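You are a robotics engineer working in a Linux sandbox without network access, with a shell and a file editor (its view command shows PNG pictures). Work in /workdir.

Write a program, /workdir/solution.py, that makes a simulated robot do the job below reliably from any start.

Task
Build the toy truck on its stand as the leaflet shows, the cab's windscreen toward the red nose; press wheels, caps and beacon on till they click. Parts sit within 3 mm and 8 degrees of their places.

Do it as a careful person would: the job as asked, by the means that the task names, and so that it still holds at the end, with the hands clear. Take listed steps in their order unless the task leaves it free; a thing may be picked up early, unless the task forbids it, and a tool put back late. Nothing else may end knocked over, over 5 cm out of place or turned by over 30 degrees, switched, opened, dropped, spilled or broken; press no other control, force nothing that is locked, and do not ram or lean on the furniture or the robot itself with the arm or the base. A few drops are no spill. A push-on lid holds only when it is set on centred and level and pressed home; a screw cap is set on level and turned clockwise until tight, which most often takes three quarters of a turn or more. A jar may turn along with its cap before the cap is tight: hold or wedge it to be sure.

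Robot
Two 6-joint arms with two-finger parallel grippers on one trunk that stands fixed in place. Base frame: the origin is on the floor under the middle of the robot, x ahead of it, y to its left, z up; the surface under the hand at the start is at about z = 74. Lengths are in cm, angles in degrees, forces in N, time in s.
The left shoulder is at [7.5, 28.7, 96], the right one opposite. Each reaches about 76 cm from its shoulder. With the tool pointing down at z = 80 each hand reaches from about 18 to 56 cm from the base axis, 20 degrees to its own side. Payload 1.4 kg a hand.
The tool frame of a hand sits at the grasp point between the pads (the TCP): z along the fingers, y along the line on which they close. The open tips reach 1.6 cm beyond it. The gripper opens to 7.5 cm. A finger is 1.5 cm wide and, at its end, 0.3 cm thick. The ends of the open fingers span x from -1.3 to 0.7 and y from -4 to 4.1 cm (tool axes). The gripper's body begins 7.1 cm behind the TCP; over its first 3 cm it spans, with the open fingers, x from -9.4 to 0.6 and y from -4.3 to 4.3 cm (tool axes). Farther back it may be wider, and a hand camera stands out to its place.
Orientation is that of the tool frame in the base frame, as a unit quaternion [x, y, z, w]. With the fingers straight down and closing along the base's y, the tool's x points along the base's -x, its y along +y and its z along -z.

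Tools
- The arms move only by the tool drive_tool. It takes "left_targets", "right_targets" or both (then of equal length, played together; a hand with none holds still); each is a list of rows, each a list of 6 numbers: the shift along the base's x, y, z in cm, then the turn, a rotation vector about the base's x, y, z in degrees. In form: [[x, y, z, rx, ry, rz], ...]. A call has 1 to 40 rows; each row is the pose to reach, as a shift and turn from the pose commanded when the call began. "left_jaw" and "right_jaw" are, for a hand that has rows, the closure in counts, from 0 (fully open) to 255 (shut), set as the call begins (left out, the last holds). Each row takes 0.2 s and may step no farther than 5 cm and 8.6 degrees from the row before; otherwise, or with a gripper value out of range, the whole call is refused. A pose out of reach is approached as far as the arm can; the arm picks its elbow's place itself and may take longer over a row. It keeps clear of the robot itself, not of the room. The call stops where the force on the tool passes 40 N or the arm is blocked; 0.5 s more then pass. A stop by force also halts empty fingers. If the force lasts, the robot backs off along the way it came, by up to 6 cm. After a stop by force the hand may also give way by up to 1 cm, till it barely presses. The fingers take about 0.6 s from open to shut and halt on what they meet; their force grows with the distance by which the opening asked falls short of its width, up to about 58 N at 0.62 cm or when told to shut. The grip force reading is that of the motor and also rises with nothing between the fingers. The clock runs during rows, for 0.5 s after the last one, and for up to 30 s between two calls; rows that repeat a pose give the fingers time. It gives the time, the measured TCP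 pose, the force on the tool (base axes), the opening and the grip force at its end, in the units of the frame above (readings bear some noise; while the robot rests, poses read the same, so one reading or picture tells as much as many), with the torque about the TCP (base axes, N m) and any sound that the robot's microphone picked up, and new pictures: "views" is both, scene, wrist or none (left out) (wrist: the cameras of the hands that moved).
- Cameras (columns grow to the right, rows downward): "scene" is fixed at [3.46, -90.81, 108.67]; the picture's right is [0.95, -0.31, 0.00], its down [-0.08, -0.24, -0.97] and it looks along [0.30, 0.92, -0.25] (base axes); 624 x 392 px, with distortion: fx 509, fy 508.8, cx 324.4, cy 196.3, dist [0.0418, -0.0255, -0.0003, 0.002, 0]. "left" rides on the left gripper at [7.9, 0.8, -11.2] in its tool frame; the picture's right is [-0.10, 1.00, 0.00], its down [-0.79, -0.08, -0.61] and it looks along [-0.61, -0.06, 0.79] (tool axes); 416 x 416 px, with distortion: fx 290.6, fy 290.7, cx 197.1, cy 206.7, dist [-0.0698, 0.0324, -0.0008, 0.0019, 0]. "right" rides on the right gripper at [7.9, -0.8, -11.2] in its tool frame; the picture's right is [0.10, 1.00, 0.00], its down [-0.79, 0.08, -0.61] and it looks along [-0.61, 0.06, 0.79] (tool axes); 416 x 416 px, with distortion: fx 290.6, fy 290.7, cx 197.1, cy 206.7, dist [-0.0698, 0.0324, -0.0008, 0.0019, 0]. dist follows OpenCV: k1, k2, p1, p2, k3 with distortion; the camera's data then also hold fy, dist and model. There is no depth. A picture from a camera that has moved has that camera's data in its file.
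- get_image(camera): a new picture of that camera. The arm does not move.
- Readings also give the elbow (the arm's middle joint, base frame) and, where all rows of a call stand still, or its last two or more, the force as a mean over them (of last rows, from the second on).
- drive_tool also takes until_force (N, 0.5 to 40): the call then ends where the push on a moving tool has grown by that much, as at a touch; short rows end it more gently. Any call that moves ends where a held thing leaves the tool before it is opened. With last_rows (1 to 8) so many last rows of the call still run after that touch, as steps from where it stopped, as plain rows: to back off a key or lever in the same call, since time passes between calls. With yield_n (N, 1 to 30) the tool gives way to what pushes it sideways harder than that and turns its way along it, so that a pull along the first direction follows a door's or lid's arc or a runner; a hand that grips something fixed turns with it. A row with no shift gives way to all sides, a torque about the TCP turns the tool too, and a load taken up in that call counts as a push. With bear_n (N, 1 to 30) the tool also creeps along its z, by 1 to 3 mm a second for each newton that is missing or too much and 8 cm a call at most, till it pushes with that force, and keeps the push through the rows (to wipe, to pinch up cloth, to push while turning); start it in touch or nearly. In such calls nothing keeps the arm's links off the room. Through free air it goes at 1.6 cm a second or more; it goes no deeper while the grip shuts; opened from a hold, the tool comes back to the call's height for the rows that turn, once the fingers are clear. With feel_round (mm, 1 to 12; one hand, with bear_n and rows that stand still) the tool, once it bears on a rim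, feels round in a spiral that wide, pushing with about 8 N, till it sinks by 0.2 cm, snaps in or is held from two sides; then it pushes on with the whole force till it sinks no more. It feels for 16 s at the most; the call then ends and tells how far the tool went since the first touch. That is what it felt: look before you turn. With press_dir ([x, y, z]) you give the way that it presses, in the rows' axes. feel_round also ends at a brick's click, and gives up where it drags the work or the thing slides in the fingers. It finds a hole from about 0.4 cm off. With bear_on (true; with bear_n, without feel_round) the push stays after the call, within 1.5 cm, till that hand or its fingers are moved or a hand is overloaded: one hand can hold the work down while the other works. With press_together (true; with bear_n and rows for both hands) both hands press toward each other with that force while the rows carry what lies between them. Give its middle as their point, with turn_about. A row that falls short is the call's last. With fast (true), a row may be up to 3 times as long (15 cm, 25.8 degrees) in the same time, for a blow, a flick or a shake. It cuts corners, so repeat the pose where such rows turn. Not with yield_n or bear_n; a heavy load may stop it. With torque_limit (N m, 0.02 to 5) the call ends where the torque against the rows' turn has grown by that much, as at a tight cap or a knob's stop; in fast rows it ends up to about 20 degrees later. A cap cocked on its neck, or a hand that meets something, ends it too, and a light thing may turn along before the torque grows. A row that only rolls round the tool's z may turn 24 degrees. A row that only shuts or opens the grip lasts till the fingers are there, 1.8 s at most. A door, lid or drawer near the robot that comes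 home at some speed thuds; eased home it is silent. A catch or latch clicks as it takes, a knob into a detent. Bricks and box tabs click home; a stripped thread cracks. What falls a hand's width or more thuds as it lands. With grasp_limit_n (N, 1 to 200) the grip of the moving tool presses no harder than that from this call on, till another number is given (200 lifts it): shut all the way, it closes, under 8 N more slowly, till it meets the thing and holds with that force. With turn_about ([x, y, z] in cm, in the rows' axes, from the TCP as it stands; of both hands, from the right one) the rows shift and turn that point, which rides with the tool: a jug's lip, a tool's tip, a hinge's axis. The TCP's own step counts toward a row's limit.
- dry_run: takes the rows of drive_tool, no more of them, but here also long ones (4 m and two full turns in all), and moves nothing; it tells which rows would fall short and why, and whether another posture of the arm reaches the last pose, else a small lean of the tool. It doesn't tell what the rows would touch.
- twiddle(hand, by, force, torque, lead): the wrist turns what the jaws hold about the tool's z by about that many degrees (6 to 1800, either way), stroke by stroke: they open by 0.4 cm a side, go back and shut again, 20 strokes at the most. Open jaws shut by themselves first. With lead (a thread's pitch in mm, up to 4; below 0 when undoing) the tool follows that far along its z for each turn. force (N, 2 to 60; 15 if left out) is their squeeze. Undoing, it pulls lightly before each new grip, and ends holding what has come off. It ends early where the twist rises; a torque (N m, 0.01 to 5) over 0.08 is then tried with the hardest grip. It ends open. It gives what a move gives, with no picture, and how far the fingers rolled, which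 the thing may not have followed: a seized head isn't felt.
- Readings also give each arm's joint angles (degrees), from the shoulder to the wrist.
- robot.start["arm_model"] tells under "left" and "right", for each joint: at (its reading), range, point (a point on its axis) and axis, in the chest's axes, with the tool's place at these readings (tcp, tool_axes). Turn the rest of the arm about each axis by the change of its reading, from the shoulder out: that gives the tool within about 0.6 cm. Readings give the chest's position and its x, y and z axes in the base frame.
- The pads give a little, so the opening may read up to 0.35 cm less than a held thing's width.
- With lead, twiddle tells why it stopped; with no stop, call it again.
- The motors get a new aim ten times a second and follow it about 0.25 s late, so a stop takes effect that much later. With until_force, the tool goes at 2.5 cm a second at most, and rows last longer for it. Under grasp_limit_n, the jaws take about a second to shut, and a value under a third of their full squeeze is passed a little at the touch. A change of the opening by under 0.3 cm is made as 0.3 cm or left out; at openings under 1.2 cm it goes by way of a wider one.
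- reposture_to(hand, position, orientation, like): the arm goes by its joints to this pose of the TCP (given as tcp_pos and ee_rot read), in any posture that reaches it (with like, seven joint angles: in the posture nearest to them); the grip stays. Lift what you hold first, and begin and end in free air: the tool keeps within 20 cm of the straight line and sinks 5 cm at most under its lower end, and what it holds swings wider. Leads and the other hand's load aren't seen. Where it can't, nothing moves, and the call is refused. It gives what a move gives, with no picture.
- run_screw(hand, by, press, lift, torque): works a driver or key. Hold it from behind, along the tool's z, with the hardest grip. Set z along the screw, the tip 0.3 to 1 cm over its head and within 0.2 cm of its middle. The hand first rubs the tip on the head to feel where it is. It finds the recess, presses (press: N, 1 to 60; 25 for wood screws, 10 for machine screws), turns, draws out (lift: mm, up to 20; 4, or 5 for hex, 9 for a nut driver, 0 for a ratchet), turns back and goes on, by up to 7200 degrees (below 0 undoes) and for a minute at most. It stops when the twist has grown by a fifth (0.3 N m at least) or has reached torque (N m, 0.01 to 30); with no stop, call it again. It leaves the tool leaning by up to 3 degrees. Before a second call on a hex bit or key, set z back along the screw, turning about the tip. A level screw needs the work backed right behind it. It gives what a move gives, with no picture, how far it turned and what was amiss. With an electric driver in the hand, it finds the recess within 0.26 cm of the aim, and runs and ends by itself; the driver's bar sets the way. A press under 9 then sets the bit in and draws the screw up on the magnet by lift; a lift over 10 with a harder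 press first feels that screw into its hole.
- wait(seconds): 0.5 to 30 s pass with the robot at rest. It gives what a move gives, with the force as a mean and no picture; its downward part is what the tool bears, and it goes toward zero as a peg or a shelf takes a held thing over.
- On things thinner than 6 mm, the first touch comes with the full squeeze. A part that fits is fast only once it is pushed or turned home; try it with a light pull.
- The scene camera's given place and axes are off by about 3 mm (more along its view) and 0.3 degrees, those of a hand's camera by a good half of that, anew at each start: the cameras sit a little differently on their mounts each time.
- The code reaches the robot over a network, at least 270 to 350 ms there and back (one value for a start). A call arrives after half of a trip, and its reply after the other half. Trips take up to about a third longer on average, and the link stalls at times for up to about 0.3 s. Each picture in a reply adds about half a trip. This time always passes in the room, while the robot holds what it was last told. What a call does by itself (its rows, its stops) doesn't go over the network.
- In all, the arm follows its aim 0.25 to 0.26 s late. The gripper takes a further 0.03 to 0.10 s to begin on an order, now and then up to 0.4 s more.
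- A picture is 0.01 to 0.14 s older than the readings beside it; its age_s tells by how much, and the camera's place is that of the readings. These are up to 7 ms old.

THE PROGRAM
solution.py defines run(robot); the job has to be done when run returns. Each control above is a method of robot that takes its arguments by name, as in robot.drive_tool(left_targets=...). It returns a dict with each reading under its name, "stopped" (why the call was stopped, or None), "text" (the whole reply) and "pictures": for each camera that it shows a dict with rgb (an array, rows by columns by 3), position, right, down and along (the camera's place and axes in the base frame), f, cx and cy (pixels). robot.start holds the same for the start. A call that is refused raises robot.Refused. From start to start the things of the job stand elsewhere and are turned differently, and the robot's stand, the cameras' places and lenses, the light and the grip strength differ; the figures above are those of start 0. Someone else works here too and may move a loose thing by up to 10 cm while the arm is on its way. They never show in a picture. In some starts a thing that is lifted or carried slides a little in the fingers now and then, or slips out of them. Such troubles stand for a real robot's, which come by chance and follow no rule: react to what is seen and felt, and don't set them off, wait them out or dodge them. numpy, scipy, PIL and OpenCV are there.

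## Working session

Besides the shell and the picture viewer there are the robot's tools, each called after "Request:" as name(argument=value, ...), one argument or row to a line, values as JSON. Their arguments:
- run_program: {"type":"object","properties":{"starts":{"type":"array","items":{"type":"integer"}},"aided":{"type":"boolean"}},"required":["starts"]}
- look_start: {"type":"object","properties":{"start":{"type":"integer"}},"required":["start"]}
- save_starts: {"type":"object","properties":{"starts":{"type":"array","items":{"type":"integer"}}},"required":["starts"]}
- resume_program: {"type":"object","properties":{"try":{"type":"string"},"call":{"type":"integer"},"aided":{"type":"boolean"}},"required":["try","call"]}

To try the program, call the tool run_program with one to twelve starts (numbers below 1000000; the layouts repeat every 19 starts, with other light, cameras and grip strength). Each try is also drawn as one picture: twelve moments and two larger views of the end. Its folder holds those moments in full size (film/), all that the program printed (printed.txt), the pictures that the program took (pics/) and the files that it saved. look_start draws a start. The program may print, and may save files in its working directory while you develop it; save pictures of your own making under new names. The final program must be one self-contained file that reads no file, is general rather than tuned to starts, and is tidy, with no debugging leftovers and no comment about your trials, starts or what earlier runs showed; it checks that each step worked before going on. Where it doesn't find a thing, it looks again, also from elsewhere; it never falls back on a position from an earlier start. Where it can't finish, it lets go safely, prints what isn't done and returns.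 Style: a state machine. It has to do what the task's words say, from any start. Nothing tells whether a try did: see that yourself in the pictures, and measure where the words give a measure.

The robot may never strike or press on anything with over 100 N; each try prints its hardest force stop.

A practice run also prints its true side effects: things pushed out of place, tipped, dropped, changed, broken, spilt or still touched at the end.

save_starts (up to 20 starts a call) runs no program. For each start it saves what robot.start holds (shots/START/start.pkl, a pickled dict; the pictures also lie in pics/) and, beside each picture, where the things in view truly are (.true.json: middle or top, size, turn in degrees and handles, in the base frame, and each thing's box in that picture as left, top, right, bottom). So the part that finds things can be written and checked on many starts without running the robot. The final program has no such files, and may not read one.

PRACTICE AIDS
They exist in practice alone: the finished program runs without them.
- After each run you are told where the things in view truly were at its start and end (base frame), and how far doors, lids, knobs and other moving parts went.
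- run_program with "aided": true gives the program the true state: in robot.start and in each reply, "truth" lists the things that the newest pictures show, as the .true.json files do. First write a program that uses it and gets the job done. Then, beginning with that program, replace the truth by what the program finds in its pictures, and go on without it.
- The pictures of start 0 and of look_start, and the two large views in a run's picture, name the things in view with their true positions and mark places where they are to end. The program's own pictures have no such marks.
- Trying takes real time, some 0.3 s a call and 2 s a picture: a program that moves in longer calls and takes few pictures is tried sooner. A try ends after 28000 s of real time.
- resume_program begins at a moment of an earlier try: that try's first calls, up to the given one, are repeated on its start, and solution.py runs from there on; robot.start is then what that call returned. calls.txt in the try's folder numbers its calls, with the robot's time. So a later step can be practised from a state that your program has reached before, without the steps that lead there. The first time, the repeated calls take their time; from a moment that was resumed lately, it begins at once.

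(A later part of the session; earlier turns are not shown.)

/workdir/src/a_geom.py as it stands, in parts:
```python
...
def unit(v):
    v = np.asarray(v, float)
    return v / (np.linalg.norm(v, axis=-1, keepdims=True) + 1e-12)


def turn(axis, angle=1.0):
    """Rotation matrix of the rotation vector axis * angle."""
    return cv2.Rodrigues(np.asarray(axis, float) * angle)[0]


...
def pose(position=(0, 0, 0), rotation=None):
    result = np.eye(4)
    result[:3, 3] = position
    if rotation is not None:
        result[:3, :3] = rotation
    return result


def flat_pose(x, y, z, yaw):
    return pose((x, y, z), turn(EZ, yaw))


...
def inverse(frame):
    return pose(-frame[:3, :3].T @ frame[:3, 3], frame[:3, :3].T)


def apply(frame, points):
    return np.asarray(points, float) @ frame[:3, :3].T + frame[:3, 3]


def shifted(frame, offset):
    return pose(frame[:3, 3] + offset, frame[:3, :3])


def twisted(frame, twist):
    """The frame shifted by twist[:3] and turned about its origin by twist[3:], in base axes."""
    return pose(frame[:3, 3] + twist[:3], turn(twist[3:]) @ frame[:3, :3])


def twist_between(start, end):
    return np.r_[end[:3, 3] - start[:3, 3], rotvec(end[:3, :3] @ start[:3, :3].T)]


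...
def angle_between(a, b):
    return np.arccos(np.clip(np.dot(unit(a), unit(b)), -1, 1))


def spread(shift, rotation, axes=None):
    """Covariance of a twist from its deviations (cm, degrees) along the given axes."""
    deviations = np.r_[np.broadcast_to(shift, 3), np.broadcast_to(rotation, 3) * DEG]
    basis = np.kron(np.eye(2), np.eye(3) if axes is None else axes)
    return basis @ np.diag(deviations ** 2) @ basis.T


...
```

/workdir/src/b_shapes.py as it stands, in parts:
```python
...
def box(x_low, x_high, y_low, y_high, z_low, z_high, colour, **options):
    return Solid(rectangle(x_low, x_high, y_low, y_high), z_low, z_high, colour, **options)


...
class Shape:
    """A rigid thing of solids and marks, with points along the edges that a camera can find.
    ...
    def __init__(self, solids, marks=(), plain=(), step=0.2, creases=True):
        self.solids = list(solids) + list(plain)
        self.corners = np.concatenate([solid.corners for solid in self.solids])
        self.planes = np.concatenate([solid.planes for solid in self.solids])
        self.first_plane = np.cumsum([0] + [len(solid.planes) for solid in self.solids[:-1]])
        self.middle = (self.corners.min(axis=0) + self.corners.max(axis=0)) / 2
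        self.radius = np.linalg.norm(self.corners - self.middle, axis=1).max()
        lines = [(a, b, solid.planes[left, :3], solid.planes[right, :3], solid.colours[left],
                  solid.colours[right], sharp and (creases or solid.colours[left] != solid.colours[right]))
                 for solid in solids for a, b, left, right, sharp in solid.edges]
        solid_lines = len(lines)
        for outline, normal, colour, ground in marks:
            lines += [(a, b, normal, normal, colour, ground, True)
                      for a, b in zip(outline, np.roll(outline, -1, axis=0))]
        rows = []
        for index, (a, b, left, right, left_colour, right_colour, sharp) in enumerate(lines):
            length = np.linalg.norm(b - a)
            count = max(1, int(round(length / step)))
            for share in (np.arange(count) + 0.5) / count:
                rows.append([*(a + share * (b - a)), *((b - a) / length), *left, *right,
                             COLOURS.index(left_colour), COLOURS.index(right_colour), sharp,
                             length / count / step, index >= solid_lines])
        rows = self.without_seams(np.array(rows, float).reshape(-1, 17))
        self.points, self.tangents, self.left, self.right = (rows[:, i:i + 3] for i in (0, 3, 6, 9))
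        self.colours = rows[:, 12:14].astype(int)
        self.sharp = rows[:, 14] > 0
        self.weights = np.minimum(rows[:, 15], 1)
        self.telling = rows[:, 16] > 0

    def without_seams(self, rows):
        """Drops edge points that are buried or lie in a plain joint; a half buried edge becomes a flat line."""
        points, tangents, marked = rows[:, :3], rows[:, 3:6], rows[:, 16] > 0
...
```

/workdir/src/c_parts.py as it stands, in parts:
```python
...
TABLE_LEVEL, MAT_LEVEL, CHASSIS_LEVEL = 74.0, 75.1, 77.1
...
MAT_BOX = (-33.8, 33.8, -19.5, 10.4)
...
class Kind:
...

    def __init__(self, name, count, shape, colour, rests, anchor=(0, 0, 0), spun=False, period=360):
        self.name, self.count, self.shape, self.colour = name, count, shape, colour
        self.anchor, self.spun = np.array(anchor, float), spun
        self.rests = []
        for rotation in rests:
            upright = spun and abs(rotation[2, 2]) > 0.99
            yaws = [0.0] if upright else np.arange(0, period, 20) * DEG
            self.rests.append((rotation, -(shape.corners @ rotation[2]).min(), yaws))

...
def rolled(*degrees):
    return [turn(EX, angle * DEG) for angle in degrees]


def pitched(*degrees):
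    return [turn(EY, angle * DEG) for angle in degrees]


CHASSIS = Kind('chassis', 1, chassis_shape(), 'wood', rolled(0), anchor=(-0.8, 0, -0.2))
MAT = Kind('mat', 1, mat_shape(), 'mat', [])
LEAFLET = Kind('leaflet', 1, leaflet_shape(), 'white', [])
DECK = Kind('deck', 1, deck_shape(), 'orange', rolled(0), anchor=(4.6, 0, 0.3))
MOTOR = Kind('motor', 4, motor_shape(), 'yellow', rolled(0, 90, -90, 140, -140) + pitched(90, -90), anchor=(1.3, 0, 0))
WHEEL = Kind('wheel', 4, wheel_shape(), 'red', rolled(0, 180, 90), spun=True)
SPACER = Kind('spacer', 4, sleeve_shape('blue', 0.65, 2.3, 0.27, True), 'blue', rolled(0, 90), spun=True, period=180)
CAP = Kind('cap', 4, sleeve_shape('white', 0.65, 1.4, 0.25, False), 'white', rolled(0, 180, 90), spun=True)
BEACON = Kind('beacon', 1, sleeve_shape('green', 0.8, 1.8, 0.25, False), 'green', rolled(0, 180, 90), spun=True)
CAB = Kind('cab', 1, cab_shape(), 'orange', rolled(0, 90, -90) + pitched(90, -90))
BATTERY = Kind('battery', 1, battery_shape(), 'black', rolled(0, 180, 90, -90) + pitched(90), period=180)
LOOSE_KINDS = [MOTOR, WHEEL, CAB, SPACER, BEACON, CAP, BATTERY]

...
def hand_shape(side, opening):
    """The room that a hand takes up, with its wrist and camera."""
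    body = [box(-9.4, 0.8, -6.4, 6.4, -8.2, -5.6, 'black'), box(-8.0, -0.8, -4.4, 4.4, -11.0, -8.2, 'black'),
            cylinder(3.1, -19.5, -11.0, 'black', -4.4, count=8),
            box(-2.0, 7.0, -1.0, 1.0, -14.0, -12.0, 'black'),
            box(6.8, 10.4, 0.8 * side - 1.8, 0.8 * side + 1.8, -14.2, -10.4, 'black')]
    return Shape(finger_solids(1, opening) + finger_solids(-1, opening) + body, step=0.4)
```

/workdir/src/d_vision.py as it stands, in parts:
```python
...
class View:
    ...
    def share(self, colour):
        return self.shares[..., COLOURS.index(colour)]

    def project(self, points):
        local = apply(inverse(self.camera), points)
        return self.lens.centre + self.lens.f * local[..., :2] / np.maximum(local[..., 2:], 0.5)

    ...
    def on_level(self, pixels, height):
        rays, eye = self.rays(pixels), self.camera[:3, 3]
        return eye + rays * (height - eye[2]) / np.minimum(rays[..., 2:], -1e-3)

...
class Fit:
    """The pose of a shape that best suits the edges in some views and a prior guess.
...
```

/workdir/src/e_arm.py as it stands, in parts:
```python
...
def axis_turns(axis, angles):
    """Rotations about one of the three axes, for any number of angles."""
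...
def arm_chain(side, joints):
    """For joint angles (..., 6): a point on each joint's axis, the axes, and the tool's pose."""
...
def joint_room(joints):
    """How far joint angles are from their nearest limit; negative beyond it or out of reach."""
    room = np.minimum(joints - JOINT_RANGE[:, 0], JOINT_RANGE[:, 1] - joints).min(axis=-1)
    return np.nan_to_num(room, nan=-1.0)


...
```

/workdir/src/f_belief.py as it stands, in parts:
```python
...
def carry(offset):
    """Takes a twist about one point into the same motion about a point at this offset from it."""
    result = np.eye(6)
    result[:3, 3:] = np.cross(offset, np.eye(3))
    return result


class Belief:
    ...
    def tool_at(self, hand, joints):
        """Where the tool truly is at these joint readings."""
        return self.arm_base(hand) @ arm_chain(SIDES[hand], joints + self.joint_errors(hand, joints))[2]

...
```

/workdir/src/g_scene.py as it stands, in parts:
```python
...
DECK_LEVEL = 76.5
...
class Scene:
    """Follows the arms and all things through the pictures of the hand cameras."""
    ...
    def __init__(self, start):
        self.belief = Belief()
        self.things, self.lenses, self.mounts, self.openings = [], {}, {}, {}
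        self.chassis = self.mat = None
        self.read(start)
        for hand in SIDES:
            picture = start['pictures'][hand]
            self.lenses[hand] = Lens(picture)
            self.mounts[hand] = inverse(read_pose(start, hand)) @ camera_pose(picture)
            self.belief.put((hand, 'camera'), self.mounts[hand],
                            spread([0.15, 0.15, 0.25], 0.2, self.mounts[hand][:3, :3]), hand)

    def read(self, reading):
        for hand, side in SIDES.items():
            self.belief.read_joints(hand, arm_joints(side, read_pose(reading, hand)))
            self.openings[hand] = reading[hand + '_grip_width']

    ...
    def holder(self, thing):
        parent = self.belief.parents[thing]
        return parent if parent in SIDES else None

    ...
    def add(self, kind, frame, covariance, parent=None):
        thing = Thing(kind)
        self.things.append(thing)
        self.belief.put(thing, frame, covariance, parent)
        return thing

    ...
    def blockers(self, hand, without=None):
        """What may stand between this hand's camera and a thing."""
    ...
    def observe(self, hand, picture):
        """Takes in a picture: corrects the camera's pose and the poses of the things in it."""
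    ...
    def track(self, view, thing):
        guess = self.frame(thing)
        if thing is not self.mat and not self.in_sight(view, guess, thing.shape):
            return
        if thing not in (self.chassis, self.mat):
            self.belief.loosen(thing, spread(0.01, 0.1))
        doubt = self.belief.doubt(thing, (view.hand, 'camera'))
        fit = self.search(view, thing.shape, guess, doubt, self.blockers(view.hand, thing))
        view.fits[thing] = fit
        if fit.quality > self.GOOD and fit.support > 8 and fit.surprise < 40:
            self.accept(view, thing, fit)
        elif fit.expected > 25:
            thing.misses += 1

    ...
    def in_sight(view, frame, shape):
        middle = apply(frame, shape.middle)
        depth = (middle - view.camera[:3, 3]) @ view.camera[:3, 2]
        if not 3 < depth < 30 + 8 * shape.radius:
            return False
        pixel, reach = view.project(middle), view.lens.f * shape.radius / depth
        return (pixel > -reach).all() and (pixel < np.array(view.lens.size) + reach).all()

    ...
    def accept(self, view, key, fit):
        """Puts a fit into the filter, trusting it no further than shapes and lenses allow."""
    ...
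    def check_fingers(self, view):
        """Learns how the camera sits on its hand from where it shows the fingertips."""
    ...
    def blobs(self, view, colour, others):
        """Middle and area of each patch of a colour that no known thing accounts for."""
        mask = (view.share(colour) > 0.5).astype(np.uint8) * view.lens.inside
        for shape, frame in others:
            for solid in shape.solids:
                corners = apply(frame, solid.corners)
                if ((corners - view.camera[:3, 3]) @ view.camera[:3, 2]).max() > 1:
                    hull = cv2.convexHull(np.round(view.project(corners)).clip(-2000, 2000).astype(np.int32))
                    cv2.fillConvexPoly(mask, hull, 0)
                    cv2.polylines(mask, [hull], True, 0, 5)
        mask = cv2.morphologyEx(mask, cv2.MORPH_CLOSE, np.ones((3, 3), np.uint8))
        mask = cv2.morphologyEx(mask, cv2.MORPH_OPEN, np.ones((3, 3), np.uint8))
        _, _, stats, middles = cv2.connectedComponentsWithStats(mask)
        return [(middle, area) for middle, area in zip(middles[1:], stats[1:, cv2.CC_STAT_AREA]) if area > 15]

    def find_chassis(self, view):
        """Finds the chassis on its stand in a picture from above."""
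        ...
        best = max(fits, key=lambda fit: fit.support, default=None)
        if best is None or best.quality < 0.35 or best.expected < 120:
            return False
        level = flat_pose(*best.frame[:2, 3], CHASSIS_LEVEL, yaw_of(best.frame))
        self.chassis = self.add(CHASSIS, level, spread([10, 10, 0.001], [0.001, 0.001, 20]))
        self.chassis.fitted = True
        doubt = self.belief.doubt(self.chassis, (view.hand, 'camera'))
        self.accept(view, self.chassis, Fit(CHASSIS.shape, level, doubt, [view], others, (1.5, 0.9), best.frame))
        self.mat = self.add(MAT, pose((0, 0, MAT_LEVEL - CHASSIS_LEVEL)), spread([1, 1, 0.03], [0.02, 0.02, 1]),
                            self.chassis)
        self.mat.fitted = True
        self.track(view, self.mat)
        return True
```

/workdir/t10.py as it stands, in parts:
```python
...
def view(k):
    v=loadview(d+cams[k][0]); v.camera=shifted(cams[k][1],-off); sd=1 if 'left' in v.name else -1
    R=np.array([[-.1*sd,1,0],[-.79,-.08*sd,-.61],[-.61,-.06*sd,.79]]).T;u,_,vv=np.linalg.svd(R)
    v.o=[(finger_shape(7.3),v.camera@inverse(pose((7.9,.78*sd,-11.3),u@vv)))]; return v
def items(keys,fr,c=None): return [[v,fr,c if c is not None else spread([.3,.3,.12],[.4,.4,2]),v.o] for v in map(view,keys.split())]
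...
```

View /workdir/v/a.png

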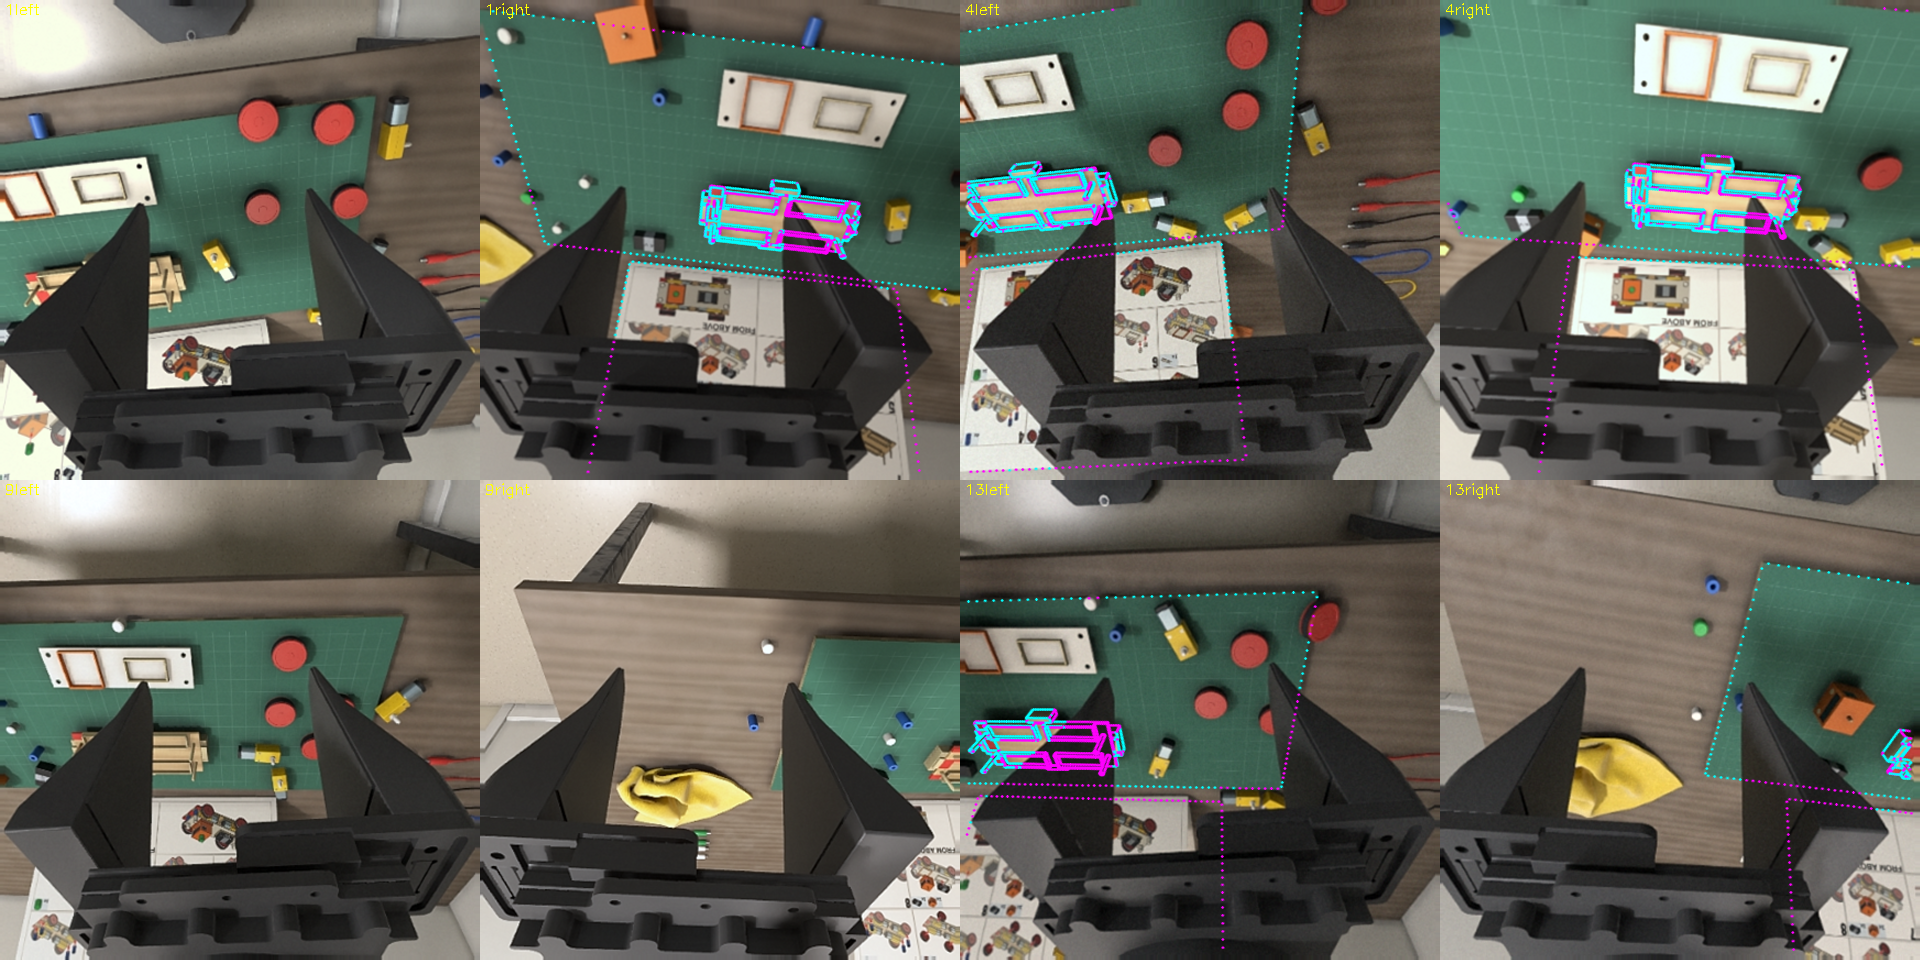

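```bash
cd /workdir; python3 - <<'E'
s=open('src/g_scene.py').read()
s=s.replace("spread([1, 1, 0.03], [0.02, 0.02, 1])","spread([0.5, 0.5, 0.02], [0.02, 0.02, 0.5])")
s=s.replace("self.chassis = self.mat = None","self.chassis = self.mat = self.leaflet = None")
s=s.replace("if thing is not self.mat and not self.in_sight(view, guess, thing.shape):","if not self.in_sight(view, guess, thing.shape):")
s=s.replace("        if not 3 < depth < 30 + 8 * shape.radius:","        if shape.radius > 20:\n            return True\n        if not 3 < depth < 30 + 8 * shape.radius:")
s+='''
    def find_leaflet(self, view):
        """Looks for the leaflet behind the mat; till it is found, a wide one is assumed."""
        others, chassis = self.blockers(view.hand), self.frame(self.chassis)
        doubt = spread([2, 2, 0.2], [1, 1, 4], chassis[:3, :3])
        fits = [Fit(LEAFLET.shape, chassis @ flat_pose(x, y, TABLE_LEVEL - CHASSIS_LEVEL, 0), doubt, [view], others,
                    (12, 8, 4, 2, 1)) for x in np.arange(-10, 11, 2) for y in (13.5, 16)]
        fits = [fit for fit in fits if fit.quality > 0.65 and fit.support > 25 and fit.surprise < 12
                and np.linalg.eigvalsh(fit.covariance[:2, :2]).max() < 0.5 ** 2]
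        if fits:
            best = max(fits, key=lambda fit: fit.support)
            self.leaflet = self.add(LEAFLET, best.frame, spread([0.7, 0.7, 0.2], [1.5, 1.5, 1.5]))
            self.leaflet.fitted = True

    def off_mat(self, points):
        """How far points lie outside the mat's outline; negative within it."""
        local = apply(inverse(self.frame(self.mat)), points)[..., :2]
        return np.maximum(np.array(MAT_BOX[::2]) - local, local - np.array(MAT_BOX[1::2])).max(axis=-1)

    def resting_guesses(self, view, kind, pixel):
        """The poses in which a part could rest so that its colour shows at this pixel."""
        edge = self.off_mat(view.on_level(pixel, MAT_LEVEL + 0.5))
        levels = [level for level, fits in ((MAT_LEVEL, edge < 1), (TABLE_LEVEL, edge > -1)) if fits]
        for level in [DECK_LEVEL - 0.4] if kind is DECK else levels:
            for rest, height, yaws in kind.rests:
                for yaw in yaws:
                    rotation = turn(EZ, yaw) @ rest
                    anchor = rotation @ kind.anchor
                    yield pose(view.on_level(pixel, level + height + anchor[2]) - anchor, rotation)

    def identify(self, view, kind, pixel, others, loose=False, tries=5):
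        """Fits of a part to the patch of its colour at this pixel, the likeliest first."""
        point = view.on_level(pixel, MAT_LEVEL + 1)
        patch = Patch(view, kind, pixel, view.lens.f * 1.7 * kind.shape.radius / np.linalg.norm(point - view.camera[:3, 3]),
                      others)
        guesses = sorted(self.resting_guesses(view, kind, pixel), key=patch.overlap, reverse=True)
        loose = loose or abs(self.off_mat(point)) < kind.shape.radius + 0.5
        own = spread([1, 1, 0.5], [15, 15, 15]) if loose else spread([1, 1, 0.05], [1.5, 1.5, 15])
        lever = carry(point - self.frame(self.mat)[:3, 3])
        doubt = own + lever @ self.belief.doubt(self.mat, (view.hand, 'camera')) @ lever.T
        fits = []
        for guess in guesses[:tries]:
            if patch.overlap(guess) > 0.3:
                fit = Fit(kind.shape, guess, doubt, [view], others, (5, 3, 1.5, 0.9))
                fit.guess, fit.own, fit.overlap = guess, own, patch.overlap(fit.frame)
                fit.merit = fit.quality + fit.overlap - 0.01 * fit.surprise
                fits.append(fit)
        return sorted(fits, key=lambda fit: -fit.merit)

    def discover(self, view, kinds):
        """Adds the parts of these kinds that the view shows and that are not yet known."""
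        for kind in kinds:
            others = self.blockers(view.hand)
            masks = [item for item in others if item[0] is not MAT.shape]
            for pixel, area in self.blobs(view, kind.colour, masks):
                point = view.on_level(pixel, MAT_LEVEL + 1)
                distance = np.linalg.norm(point - view.camera[:3, 3])
                size = area * (distance / view.lens.f) ** 2
                if distance > 42 or self.off_mat(point) > 25 or not kind.sizes[0] < size < kind.sizes[1]:
                    continue
                fits = self.identify(view, kind, pixel, others)
                if fits and fits[0].quality > self.GOOD and fits[0].overlap > 0.6 and fits[0].support > 8:
                    self.adopt(view, self.add(kind, fits[0].guess, fits[0].own), fits[0])
                    others = self.blockers(view.hand)

    def adopt(self, view, thing, fit):
        """Begins a thing's estimate anew from a fit."""
        self.belief.put(thing, fit.guess, fit.own)
        self.accept(view, thing, fit)
'''
open('src/g_scene.py','w').write(s)
s=open('src/d_vision.py').read()
s+='''

def silhouette(view, shape, frame, mask, value, corner=(0, 0), rim=0):
    """Paints a shape's outline into a mask whose first pixel lies at the given corner."""
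    for solid in shape.solids:
        corners = apply(frame, solid.corners)
        if ((corners - view.camera[:3, 3]) @ view.camera[:3, 2]).max() > 1:
            hull = cv2.convexHull(np.round(4 * (view.project(corners) - corner)).clip(-9000, 9000).astype(np.int32))
            cv2.fillConvexPoly(mask, hull, value, shift=2)
            if rim:
                cv2.polylines(mask, [hull], True, value, rim, shift=2)


class Patch:
    """The part of a picture round a pixel that has the colours of one kind of part."""

    def __init__(self, view, kind, pixel, radius, others):
        self.view, self.shape = view, kind.shape
        self.corner = np.maximum(np.round(pixel - radius - 4), 0).astype(int)
        window = tuple(slice(low, int(middle + radius + 5)) for low, middle in zip(self.corner[::-1], pixel[::-1]))
        colours = {solid.colours[0] for solid in kind.shape.solids} - {'any'}
        self.clear = view.lens.inside[window].astype(np.uint8)
        for shape, frame in others:
            if shape.radius < 20:
                silhouette(view, shape, frame, self.clear, 0, self.corner)
        self.own = np.max([view.share(colour)[window] for colour in colours], axis=0) * self.clear
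        key = ((view.share(kind.colour)[window] > 0.5) * self.clear).astype(np.uint8)
        count, labels, stats, middles = cv2.connectedComponentsWithStats(key)
        apart = np.linalg.norm(middles[1:] + self.corner - pixel, axis=1) - np.sqrt(stats[1:, cv2.CC_STAT_AREA])
        self.key = labels == (1 + apart.argmin() if count > 1 else -1)

    def overlap(self, frame):
        """How well the shape at this pose covers the patch, and the patch fills it (0 to 1)."""
        mask = np.zeros(self.clear.shape, np.uint8)
        silhouette(self.view, self.shape, frame, mask, 1, self.corner)
        mask = (mask & self.clear) > 0
        return self.own[mask].sum() / (mask.sum() + (self.key & ~mask).sum() + 1)
'''
open('src/d_vision.py','w').write(s)
s=open('src/g_scene.py').read()
a=s.index("            for solid in shape.solids:\n                corners"); b=s.index("        mask = cv2.morphologyEx(mask, cv2.MORPH_CLOSE")
s=s[:a]+"            silhouette(view, shape, frame, mask, 0, rim=5)\n"+s[b:]
open('src/g_scene.py','w').write(s)
s=open('src/c_parts.py').read()
s=s.replace("def __init__(self, name, count, shape, colour, rests, anchor=(0, 0, 0), spun=False, period=360):","def __init__(self, name, count, shape, colour, rests, sizes=None, anchor=(0, 0, 0), spun=False, period=360):")
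s=s.replace("self.anchor, self.spun = np.array(anchor, float), spun","self.sizes, self.anchor, self.spun = sizes, np.array(anchor, float), spun")
s=s.replace("rolled(0), anchor=(-0.8, 0, -0.2))","[])").replace("rolled(0), anchor=(4.6","rolled(0), (1.5, 16), anchor=(4.6").replace("pitched(90, -90), anchor=(1.3","pitched(90, -90), (2, 22), anchor=(1.3")
s=s.replace("rolled(0, 180, 90), spun=True)\nSPACER","rolled(0, 180, 90), (2, 26), spun=True)\nSPACER").replace("'blue', rolled(0, 90),","'blue', rolled(0, 90), (0.6, 6),").replace("'white', rolled(0, 180, 90),","'white', rolled(0, 180, 90), (0.5, 4.5),").replace("'green', rolled(0, 180, 90),","'green', rolled(0, 180, 90), (0.8, 7),").replace("rolled(0, 90, -90) + pitched(90, -90))","rolled(0, 90, -90) + pitched(90, -90), (7, 45))").replace("pitched(90), period=180","pitched(90), (3, 30), period=180")
s=s.replace("LOOSE_KINDS = [MOTOR, WHEEL, CAB,","LOOSE_KINDS = [DECK, MOTOR, WHEEL, CAB,")
open('src/c_parts.py','w').write(s)
E
cat > src/h_room.py <<'E'

# ---------------------------------------------------------------- keeping clear

DOWN = np.diag([-1.0, 1.0, -1.0])
OPEN = 7.5
PLATFORM = Shape([], plain=[box(-30, 16.8, -45, 45, 79, 86.3, 'black'), box(-12, 8, -9, 9, 79, 170, 'black')])
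DECK_RESTS = Shape([box(-7, 7, -2, 2, -1.4, -0.4, 'any')], step=0.5)


def heading(yaw, tilt=0.0, roll=0.0):
    """The tool pointing down, then leaned away from its camera, rolled, and turned about the vertical."""
    return turn(EZ, yaw) @ turn(EX, roll) @ turn(EY, -tilt) @ DOWN


def arm_balls(side, joints):
    """Balls (x, y, z, radius) that cover an arm from its shoulder to its fingertips."""
    points, _, tool = arm_chain(side, joints)
    knee = points[2] + (points[3] - points[2]) * 0.2
    stretches = [(points[1], points[2], 5.0, 6), (knee, points[3], 5.0, 6), (points[3], points[4], 4.0, 3)]
    balls = [np.c_[np.linspace(a, b, count), np.full(count, radius)] for a, b, radius, count in stretches]
    hand = np.array([[-4.4, 0, -13, 3.5], [-4.4, 0, -8, 5], [-6.5, 3.5, -6.5, 3.3], [-6.5, -3.5, -6.5, 3.3],
                     [-1.5, 3.5, -6, 3.3], [-1.5, -3.5, -6, 3.3], [-1.2, 2, -1.5, 3], [-1.2, -2, -1.5, 3],
                     [3, 0, -13, 2], [8.5, 0, -12.3, 2.8]])
    return np.concatenate(balls + [np.c_[apply(tool, hand[:, :3]), hand[:, 3]]])


class Room:
    """What one hand must keep clear of, as things now lie."""

    FAR = 1.5

    def __init__(self, scene, hand, without=()):
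        self.scene, self.hand, self.side = scene, hand, SIDES[hand]
        self.items = [(PLATFORM, np.eye(4))]
        self.walls = list(self.items)
        for thing in scene.things:
            if thing not in without and scene.holder(thing) != hand:
                self.items.append((thing.shape, scene.frame(thing)))
                if thing.kind is DECK and not thing.fitted and scene.holder(thing) is None:
                    self.items.append((DECK_RESTS, scene.frame(thing)))
        if scene.leaflet:
            self.walls.append((LEAFLET.shape, scene.frame(scene.leaflet)))
        elif scene.chassis:
            self.walls += [(LEAFLET.shape, scene.frame(scene.chassis) @ pose((x, 13, -3))) for x in (-8, 8)]
            self.items += self.walls[1:]
        self.backs = [inverse(frame) for _, frame in self.items]
        self.middles = np.array([apply(frame, shape.middle) for shape, frame in self.items])
        self.radii = np.array([shape.radius for shape, _ in self.items])
        self.cloud = np.concatenate([apply(frame, shape.cloud) for shape, frame in self.items])
        other = 'left' if hand == 'right' else 'right'
        self.other_arm = arm_balls(-self.side, scene.belief.joints[other])

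    def gap(self, shape, frame, floor=True):
        """The distance, up to FAR, between a shape at this pose and all things, the table among them."""
        points = apply(frame, shape.cloud)
        gap = min(self.FAR, points[:, 2].min() - TABLE_LEVEL) if floor else self.FAR
        near = np.linalg.norm(self.middles - apply(frame, shape.middle), axis=1) < self.radii + shape.radius + gap
        for index in np.flatnonzero(near):
            other = self.items[index][0]
            local = other.near(apply(self.backs[index], points), gap)
            if len(local):
                gap = min(gap, other.distance(local).min())
            if gap < 0:
                return gap
        local = shape.near(apply(inverse(frame), self.cloud), gap)
        return min(gap, shape.distance(local).min()) if len(local) else gap

    def arm_fits(self, joints, apart=2.0):
        """Whether the arm's links are clear of the table, the leaflet, the robot and the other arm."""
        balls = arm_balls(self.side, joints)
        links = balls[6:15]
        if (links[:, 2] - links[:, 3]).min() < MAT_LEVEL + 3:
            return False
        if any((shape.distance(apply(inverse(frame), links[:, :3])) < links[:, 3]).any() for shape, frame in self.walls):
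            return False
        distances = np.linalg.norm(balls[:, None, :3] - self.other_arm[:, :3], axis=2)
        return (distances - balls[:, 3:] - self.other_arm[:, 3]).min() > apart

    def hand_gap(self, tool, opening, load=None):
        """The least distance of the hand, and of a load (shape, pose in the tool), from all things."""
        gap = self.gap(hand_shape(self.side, round(opening, 1)), tool)
        return min(gap, self.gap(load[0], tool @ load[1])) if load and gap > 0 else gap

    def route(self, start, end, opening, load=None, margin=1.0):
        """Joint readings that lead from start to end clear of everything, or None."""
        belief = self.scene.belief
        ends = belief.tool_at(self.hand, np.array([start, end]))
        slack = [min(self.hand_gap(tool, opening, load), margin) - 0.15 for tool in ends]

        def leg(a, b):
            path = between(self.side, a, b, 1.5, 5 * DEG)
            tools = belief.tool_at(self.hand, path)
            for index in np.argsort(np.arange(len(path)) % 4):
                away = np.linalg.norm(tools[index, :3, 3] - ends[:, :3, 3], axis=1)
                needed = min(margin, *(slack + 0.15 * away))
                if not self.arm_fits(path[index], 0.5) or self.hand_gap(tools[index], opening, load) < needed:
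                    return False
            return True

        def raised(tool, height):
            inward = unit((SHOULDER * [1, self.side, 1] - tool[:3, 3]) * [1, 1, 0])
            for pull in (0, 0.3, 0.6, 1.0):
                joints = belief.joints_for(self.hand, shifted(tool, height * (EZ + pull * inward)))
                if joint_room(joints) > 0:
                    return [joints]
            return []

        detours = [[]] + [raised(ends[0], low) + raised(ends[1], high) for low, high in
                          ((3, 0), (0, 3), (3, 3), (7, 3), (3, 7), (7, 7), (12, 12), (18, 18))]
        detours += [raised(ends[0], height) + [REST_JOINTS] + raised(ends[1], height) for height in (5, 10, 16)]
        chance = np.random.default_rng(0)
        for _ in range(25):
            via = (start + end) / 2 + chance.normal(size=6) * [0.4, 0.3, 0.4, 0.4, 0.4, 0.6] - [0, 0.3, 0, 0, 0, 0]
            if joint_room(via) > 0:
                detours.append(raised(ends[0], 5) + [via] + raised(ends[1], 5))
        for detour in detours:
            stops = [start] + detour + [end]
            if all(leg(a, b) for a, b in zip(stops, stops[1:])):
                return np.concatenate([between(self.side, a, b, 4.0, 7.5 * DEG) for a, b in zip(stops, stops[1:])])
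        return None


REST_JOINTS = np.array([0, 5, 95, 75, 90, 0]) * DEG


def between(side, start, end, shift, angle):
    """Even steps of the joints from start to end, in none of which the tool goes farther than this."""
    tools = arm_chain(side, np.linspace(start, end, 9))[2]
    shifts = np.linalg.norm(np.diff(tools[:, :3, 3], axis=0), axis=1)
    angles = np.arccos(np.clip(((tools[1:, :3, :3] * tools[:-1, :3, :3]).sum(axis=(1, 2)) - 1) / 2, -1, 1))
    count = int(np.ceil(8 * max(shifts.max() / shift, angles.max() / angle, 1e-6)))
    return np.linspace(start, end, count + 1)[1:]
E
python3 - <<'E'
s=open('/workdir/src/b_shapes.py').read()
s=s.replace('''        self.telling = rows[:, 16] > 0
''','''        self.telling = rows[:, 16] > 0
        cloud = np.r_[self.corners, self.points]
        self.cloud = cloud[np.unique(np.round(cloud / 0.22), axis=0, return_index=True)[1]]
''')
s=s.replace('''        self.middle = (self.corners.min(axis=0) + self.corners.max(axis=0)) / 2
''','''        self.middle, self.half = (self.corners.min(axis=0) + self.corners.max(axis=0)) / 2, np.ptp(self.corners, axis=0) / 2
''')
s+='''
    def near(self, points, margin):
        """Those of the points that lie within a margin of the shape's bounding box."""
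        return points[(np.abs(points - self.middle) < self.half + margin).all(axis=1)]
'''
open('/workdir/src/b_shapes.py','w').write(s)
E
cat > src/i_hand.py <<'E'

# ---------------------------------------------------------------- moving a hand

class Setback(Exception):
    """A step did not work; the job looks again and tries anew."""


class Hand:
    """Moves one arm by the corrected kinematics, and takes its pictures into the scene."""

    FRICTION = np.array([0.1, 0.2, 0.35, 0.3, 0.25, 0.2]) * DEG

    def __init__(self, robot, scene, name):
        self.robot, self.scene, self.name, self.side = robot, scene, name, SIDES[name]
        self.lag = np.zeros(6)
        self.reading, self.view = robot.start, None
        self.load = None

    def __repr__(self):
        return self.name

    @property
    def joints(self):
        return self.scene.belief.joints[self.name]

    @property
    def tool(self):
        return self.scene.frame(self.name)

    @property
    def opening(self):
        return self.scene.openings[self.name]

    @property
    def grip(self):
        """The held thing's pose in the tool frame."""
        return self.scene.belief.values[self.load]

    def joints_for(self, tools):
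        return self.scene.belief.joints_for(self.name, tools)

    def drive(self, path, look=False, opening=None, rest=1, **options):
        """Plays joint readings as rows, leading each joint by its friction. Tells whether all were reached."""
        path = list(path)
        while True:
            aim = self.joints + self.lag
            base, last, lag, rows = arm_chain(self.side, aim)[2], self.joints, self.lag, []
            while path and len(rows) < 36 - rest and (not rows or np.linalg.norm(rows[-1][3:]) < 150):
                joints = path.pop(0)
                lag = np.clip(lag + 6 * (joints - last), -self.FRICTION, self.FRICTION)
                last = joints
                rows.append(twist_between(base, arm_chain(self.side, joints + lag)[2]) / [1, 1, 1, DEG, DEG, DEG])
            rows = [row.round(3).tolist() for row in rows + rows[-1:] * (0 if path else rest)]
            arguments = {self.name + '_targets': rows, 'views': 'wrist' if look and not path else 'none', **options}
            if opening is not None:
                arguments[self.name + '_jaw'] = int(np.clip(round(255 * (1 - opening / 7.6)), 0, 255))
            self.take(self.robot.drive_tool(**arguments))
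            reached = not self.reading['stopped'] and 'out of reach' not in self.reading['text']
            self.lag = np.clip(last + lag - self.joints, -1.5 * self.FRICTION, 1.5 * self.FRICTION) * reached
            if not reached or not path:
                return reached

    def take(self, reading):
        self.reading = reading
        self.scene.read(reading)
        if self.name in reading['pictures']:
            self.view = self.scene.observe(self.name, reading['pictures'][self.name])

    def look(self):
        self.take(self.robot.get_image(camera=self.name))
        return self.view

    def room(self, without=()):
        return Room(self.scene, self.name, without)

    def route(self, joints, opening=None, room=None):
        load = (self.load.shape, self.grip) if self.load else None
        return (room or self.room()).route(self.joints, joints, max(self.opening, opening or 0), load)

    def travel(self, joints, look=False, opening=None, path=None):
        """Goes to these joint readings by a clear way."""
        path = self.route(joints, opening) if path is None else path
        if path is None:
            raise Setback('no clear way for the %s hand' % self.name)
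        if not self.drive(path, look, opening, rest=2 if look else 0):
            raise Setback('the %s hand was held up on its way' % self.name)

    def line(self, tool, step=1.5):
        """Joint readings along the straight way to a tool pose."""
        start = self.tool
        change = twist_between(start, tool)
        count = int(np.ceil(max(np.linalg.norm(change[:3]) / step, np.linalg.norm(change[3:]) / (5 * DEG), 1e-6)))
        path = self.joints_for(np.array([twisted(start, change * (k + 1) / count) for k in range(count)]))
        if joint_room(path).min() < -2 * DEG:
            raise Setback('the %s hand cannot reach that far' % self.name)
        return path

    def slide(self, tool, step=1.5, **options):
        return self.drive(self.line(tool, step), **options)

    def settle(self, tool, within=0.05, tries=5, **options):
        """Goes to a tool pose and corrects by the readings till it is there."""
        for _ in range(tries):
            if not self.slide(tool, **options):
                return False
            error = twist_between(self.tool, tool)
            if np.linalg.norm(error[:3]) < within and np.linalg.norm(error[3:]) < 1.0 * DEG:
                break
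        return True

    def viewpoints(self, target, distance, steepness=None, azimuth=None, aside=21 * DEG):
        """Joint readings from which the camera sees a point from about this distance, the best first.

        The sight is wished to fall this steeply and to run along this azimuth.
        """
        mount = self.scene.belief.values[self.name, 'camera']
        sight = np.array([-np.sin(aside), 0, np.cos(aside)])
        yaws, tilts, rolls = (grid.ravel() * DEG for grid in np.meshgrid(np.arange(-180, 180, 15), np.arange(-40, 51, 10),
                                                                        (-25, 0, 25)))
        rotations = axis_turns(2, yaws) @ axis_turns(0, rolls) @ axis_turns(1, -tilts) @ DOWN
        sights = rotations @ sight
        tools = np.tile(np.eye(4), (len(rotations), 1, 1))
        tools[:, :3, :3], tools[:, :3, 3] = rotations, target - distance * sights - rotations @ mount[:3, 3]
        joints = self.joints_for(tools)
        costs = 0.25 * np.linalg.norm(joints - self.joints, axis=1) + 0.3 * np.abs(rolls)
        if steepness is not None:
            costs += 2 * np.abs(np.arcsin(-sights[:, 2]) - steepness)
        if azimuth is not None:
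            costs += np.abs((np.arctan2(sights[:, 1], sights[:, 0]) - azimuth + np.pi) % (2 * np.pi) - np.pi)
        fine = joint_room(joints) > 4 * DEG
        return [(joints[index], tools[index]) for index in np.argsort(costs) if fine[index]]

    def look_at(self, target, distance, steepness=None, azimuth=None, margin=1.4):
        """Takes the camera to a place from which it sees a point, and gives the view, or None."""
        room, tried = self.room(), 0
        load = (self.load.shape, self.grip) if self.load else None
        for reach in (distance, distance + 4, distance + 9):
            for joints, tool in self.viewpoints(target, reach, steepness, azimuth):
                if room.arm_fits(joints) and room.hand_gap(tool, self.opening, load) > margin:
                    path, tried = self.route(joints, room=room), tried + 1
                    if path is not None:
                        self.travel(joints, look=True, path=path)
                        return self.view
                    if tried > 5:
                        return None
        return None
E
cat > build.py <<'E'
import glob,sys
src=''.join(open(f).read() for f in sorted(glob.glob('/workdir/src/*.py')))
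for extra in sys.argv[1:]: src+='\n\n'+open(extra).read()
open('/workdir/solution.py','w').write(src); compile(src,'solution.py','exec'); print(len(src.splitlines()),'lines')
E
cat > rec.py <<'E'
import pickle, time, traceback, os
np.set_printoptions(precision=2,suppress=True,linewidth=220)
class Rec:
    def __init__(s,robot):
        s.robot=robot; s.start=robot.start; s.Refused=robot.Refused; s.log=[('start',{},robot.start)]; s.t0=time.time(); s.inside=0
    def __getattr__(s,name):
        if name.startswith('__'): raise AttributeError(name)
        def call(**kw):
            t=time.time(); r=getattr(s.robot,name)(**kw); s.inside+=time.time()-t; s.log.append((name,kw,r)); return r
        return call
    def save(s):
        out=[]
        for n,kw,r in s.log:
            r=dict(r); r['pictures']={k:dict(p,rgb=cv2.imencode('.png',p['rgb'])[1]) for k,p in r.get('pictures',{}).items() if k!='scene'}; out.append((n,kw,r))
        pickle.dump(out,open('log.pkl','wb')); print('calls',len(out),'real %.0f in calls %.0f'%(time.time()-s.t0,s.inside),'clock',s.log[-1][2].get('clock'))
def recorded(f):
    def run(robot):
        r=Rec(robot)
        try: f(r)
        except Exception: print(traceback.format_exc()[-1500:])
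        r.save()
    return run
E
cat > e1.py <<'E'
def brief(v): return ' '.join('%s:%.2f/%d/%.0f'%(str(k)[:3],x.quality,x.support,x.surprise) for k,x in v.fits.items() if x.expected>8)
def begin(robot):
    sc=Scene(robot.start); H={h:Hand(robot,sc,h) for h in SIDES}
    for h in H.values(): h.take(robot.start); sc.check_fingers(h.view)
    for h in H.values(): h.travel(REST_JOINTS)
    L=H['left']
    for h,t in (('left',(45,0,76)),('right',(45,-5,76)),('left',(55,5,76))):
        if sc.chassis is None: sc.find_chassis(H[h].look_at(np.array(t),36,68*DEG,0)); 
        if sc.chassis is None: H[h].travel(REST_JOINTS)
    c=sc.frame(sc.chassis)[:3,3]; print('chassis',c)
    for h in H.values():
        for d,st,az in ((32,68,0),(26,68,-30),(22,50,-60),(22,80,0),(20,45,10),(20,68,-90),(19,65,40)):
            v=h.look_at(c,d,st*DEG,az*DEG*h.side)
            if v is None: print('no view'); continue
            sc.check_fingers(v)
            if not sc.leaflet: sc.find_leaflet(v)
            if d<24: sc.discover(v,[DECK])
            print(h,brief(v))
        m=sc.frame(sc.mat)
        for X,Y in ((12,-17),(14,-4),(14,9),(30,10),(30,-4),(30,-17),(45,-13),(45,4)):
            v=h.look_at(apply(m,(-h.side*X,Y,0)),26,70*DEG,0)
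            if v is None: print('no view',X,Y); continue
            sc.check_fingers(v)
            if not sc.leaflet: sc.find_leaflet(v)
            sc.discover(v,LOOSE_KINDS); print(h,brief(v))
        h.travel(REST_JOINTS)
    return sc,H
@recorded
def run(robot):
    print(os.getcwd(),os.path.exists('/workdir/dev.py'))
    sc,H=begin(robot)
    for t in sc.things: f=sc.frame(t); print(t,f[:3,3],'tilt %.0f'%(angle_between(f[:3,2],EZ)/DEG),t.sightings,t.misses)
    r=robot.dry_run(left_targets=[[-20,0,-15,0,0,0]]); print({k:v for k,v in r.items() if k not in('pictures','truth')})
    r=robot.get_image(camera='left'); print(list(r))
E
python3 build.py rec.py e1.py
```

```text
1514 lines
```

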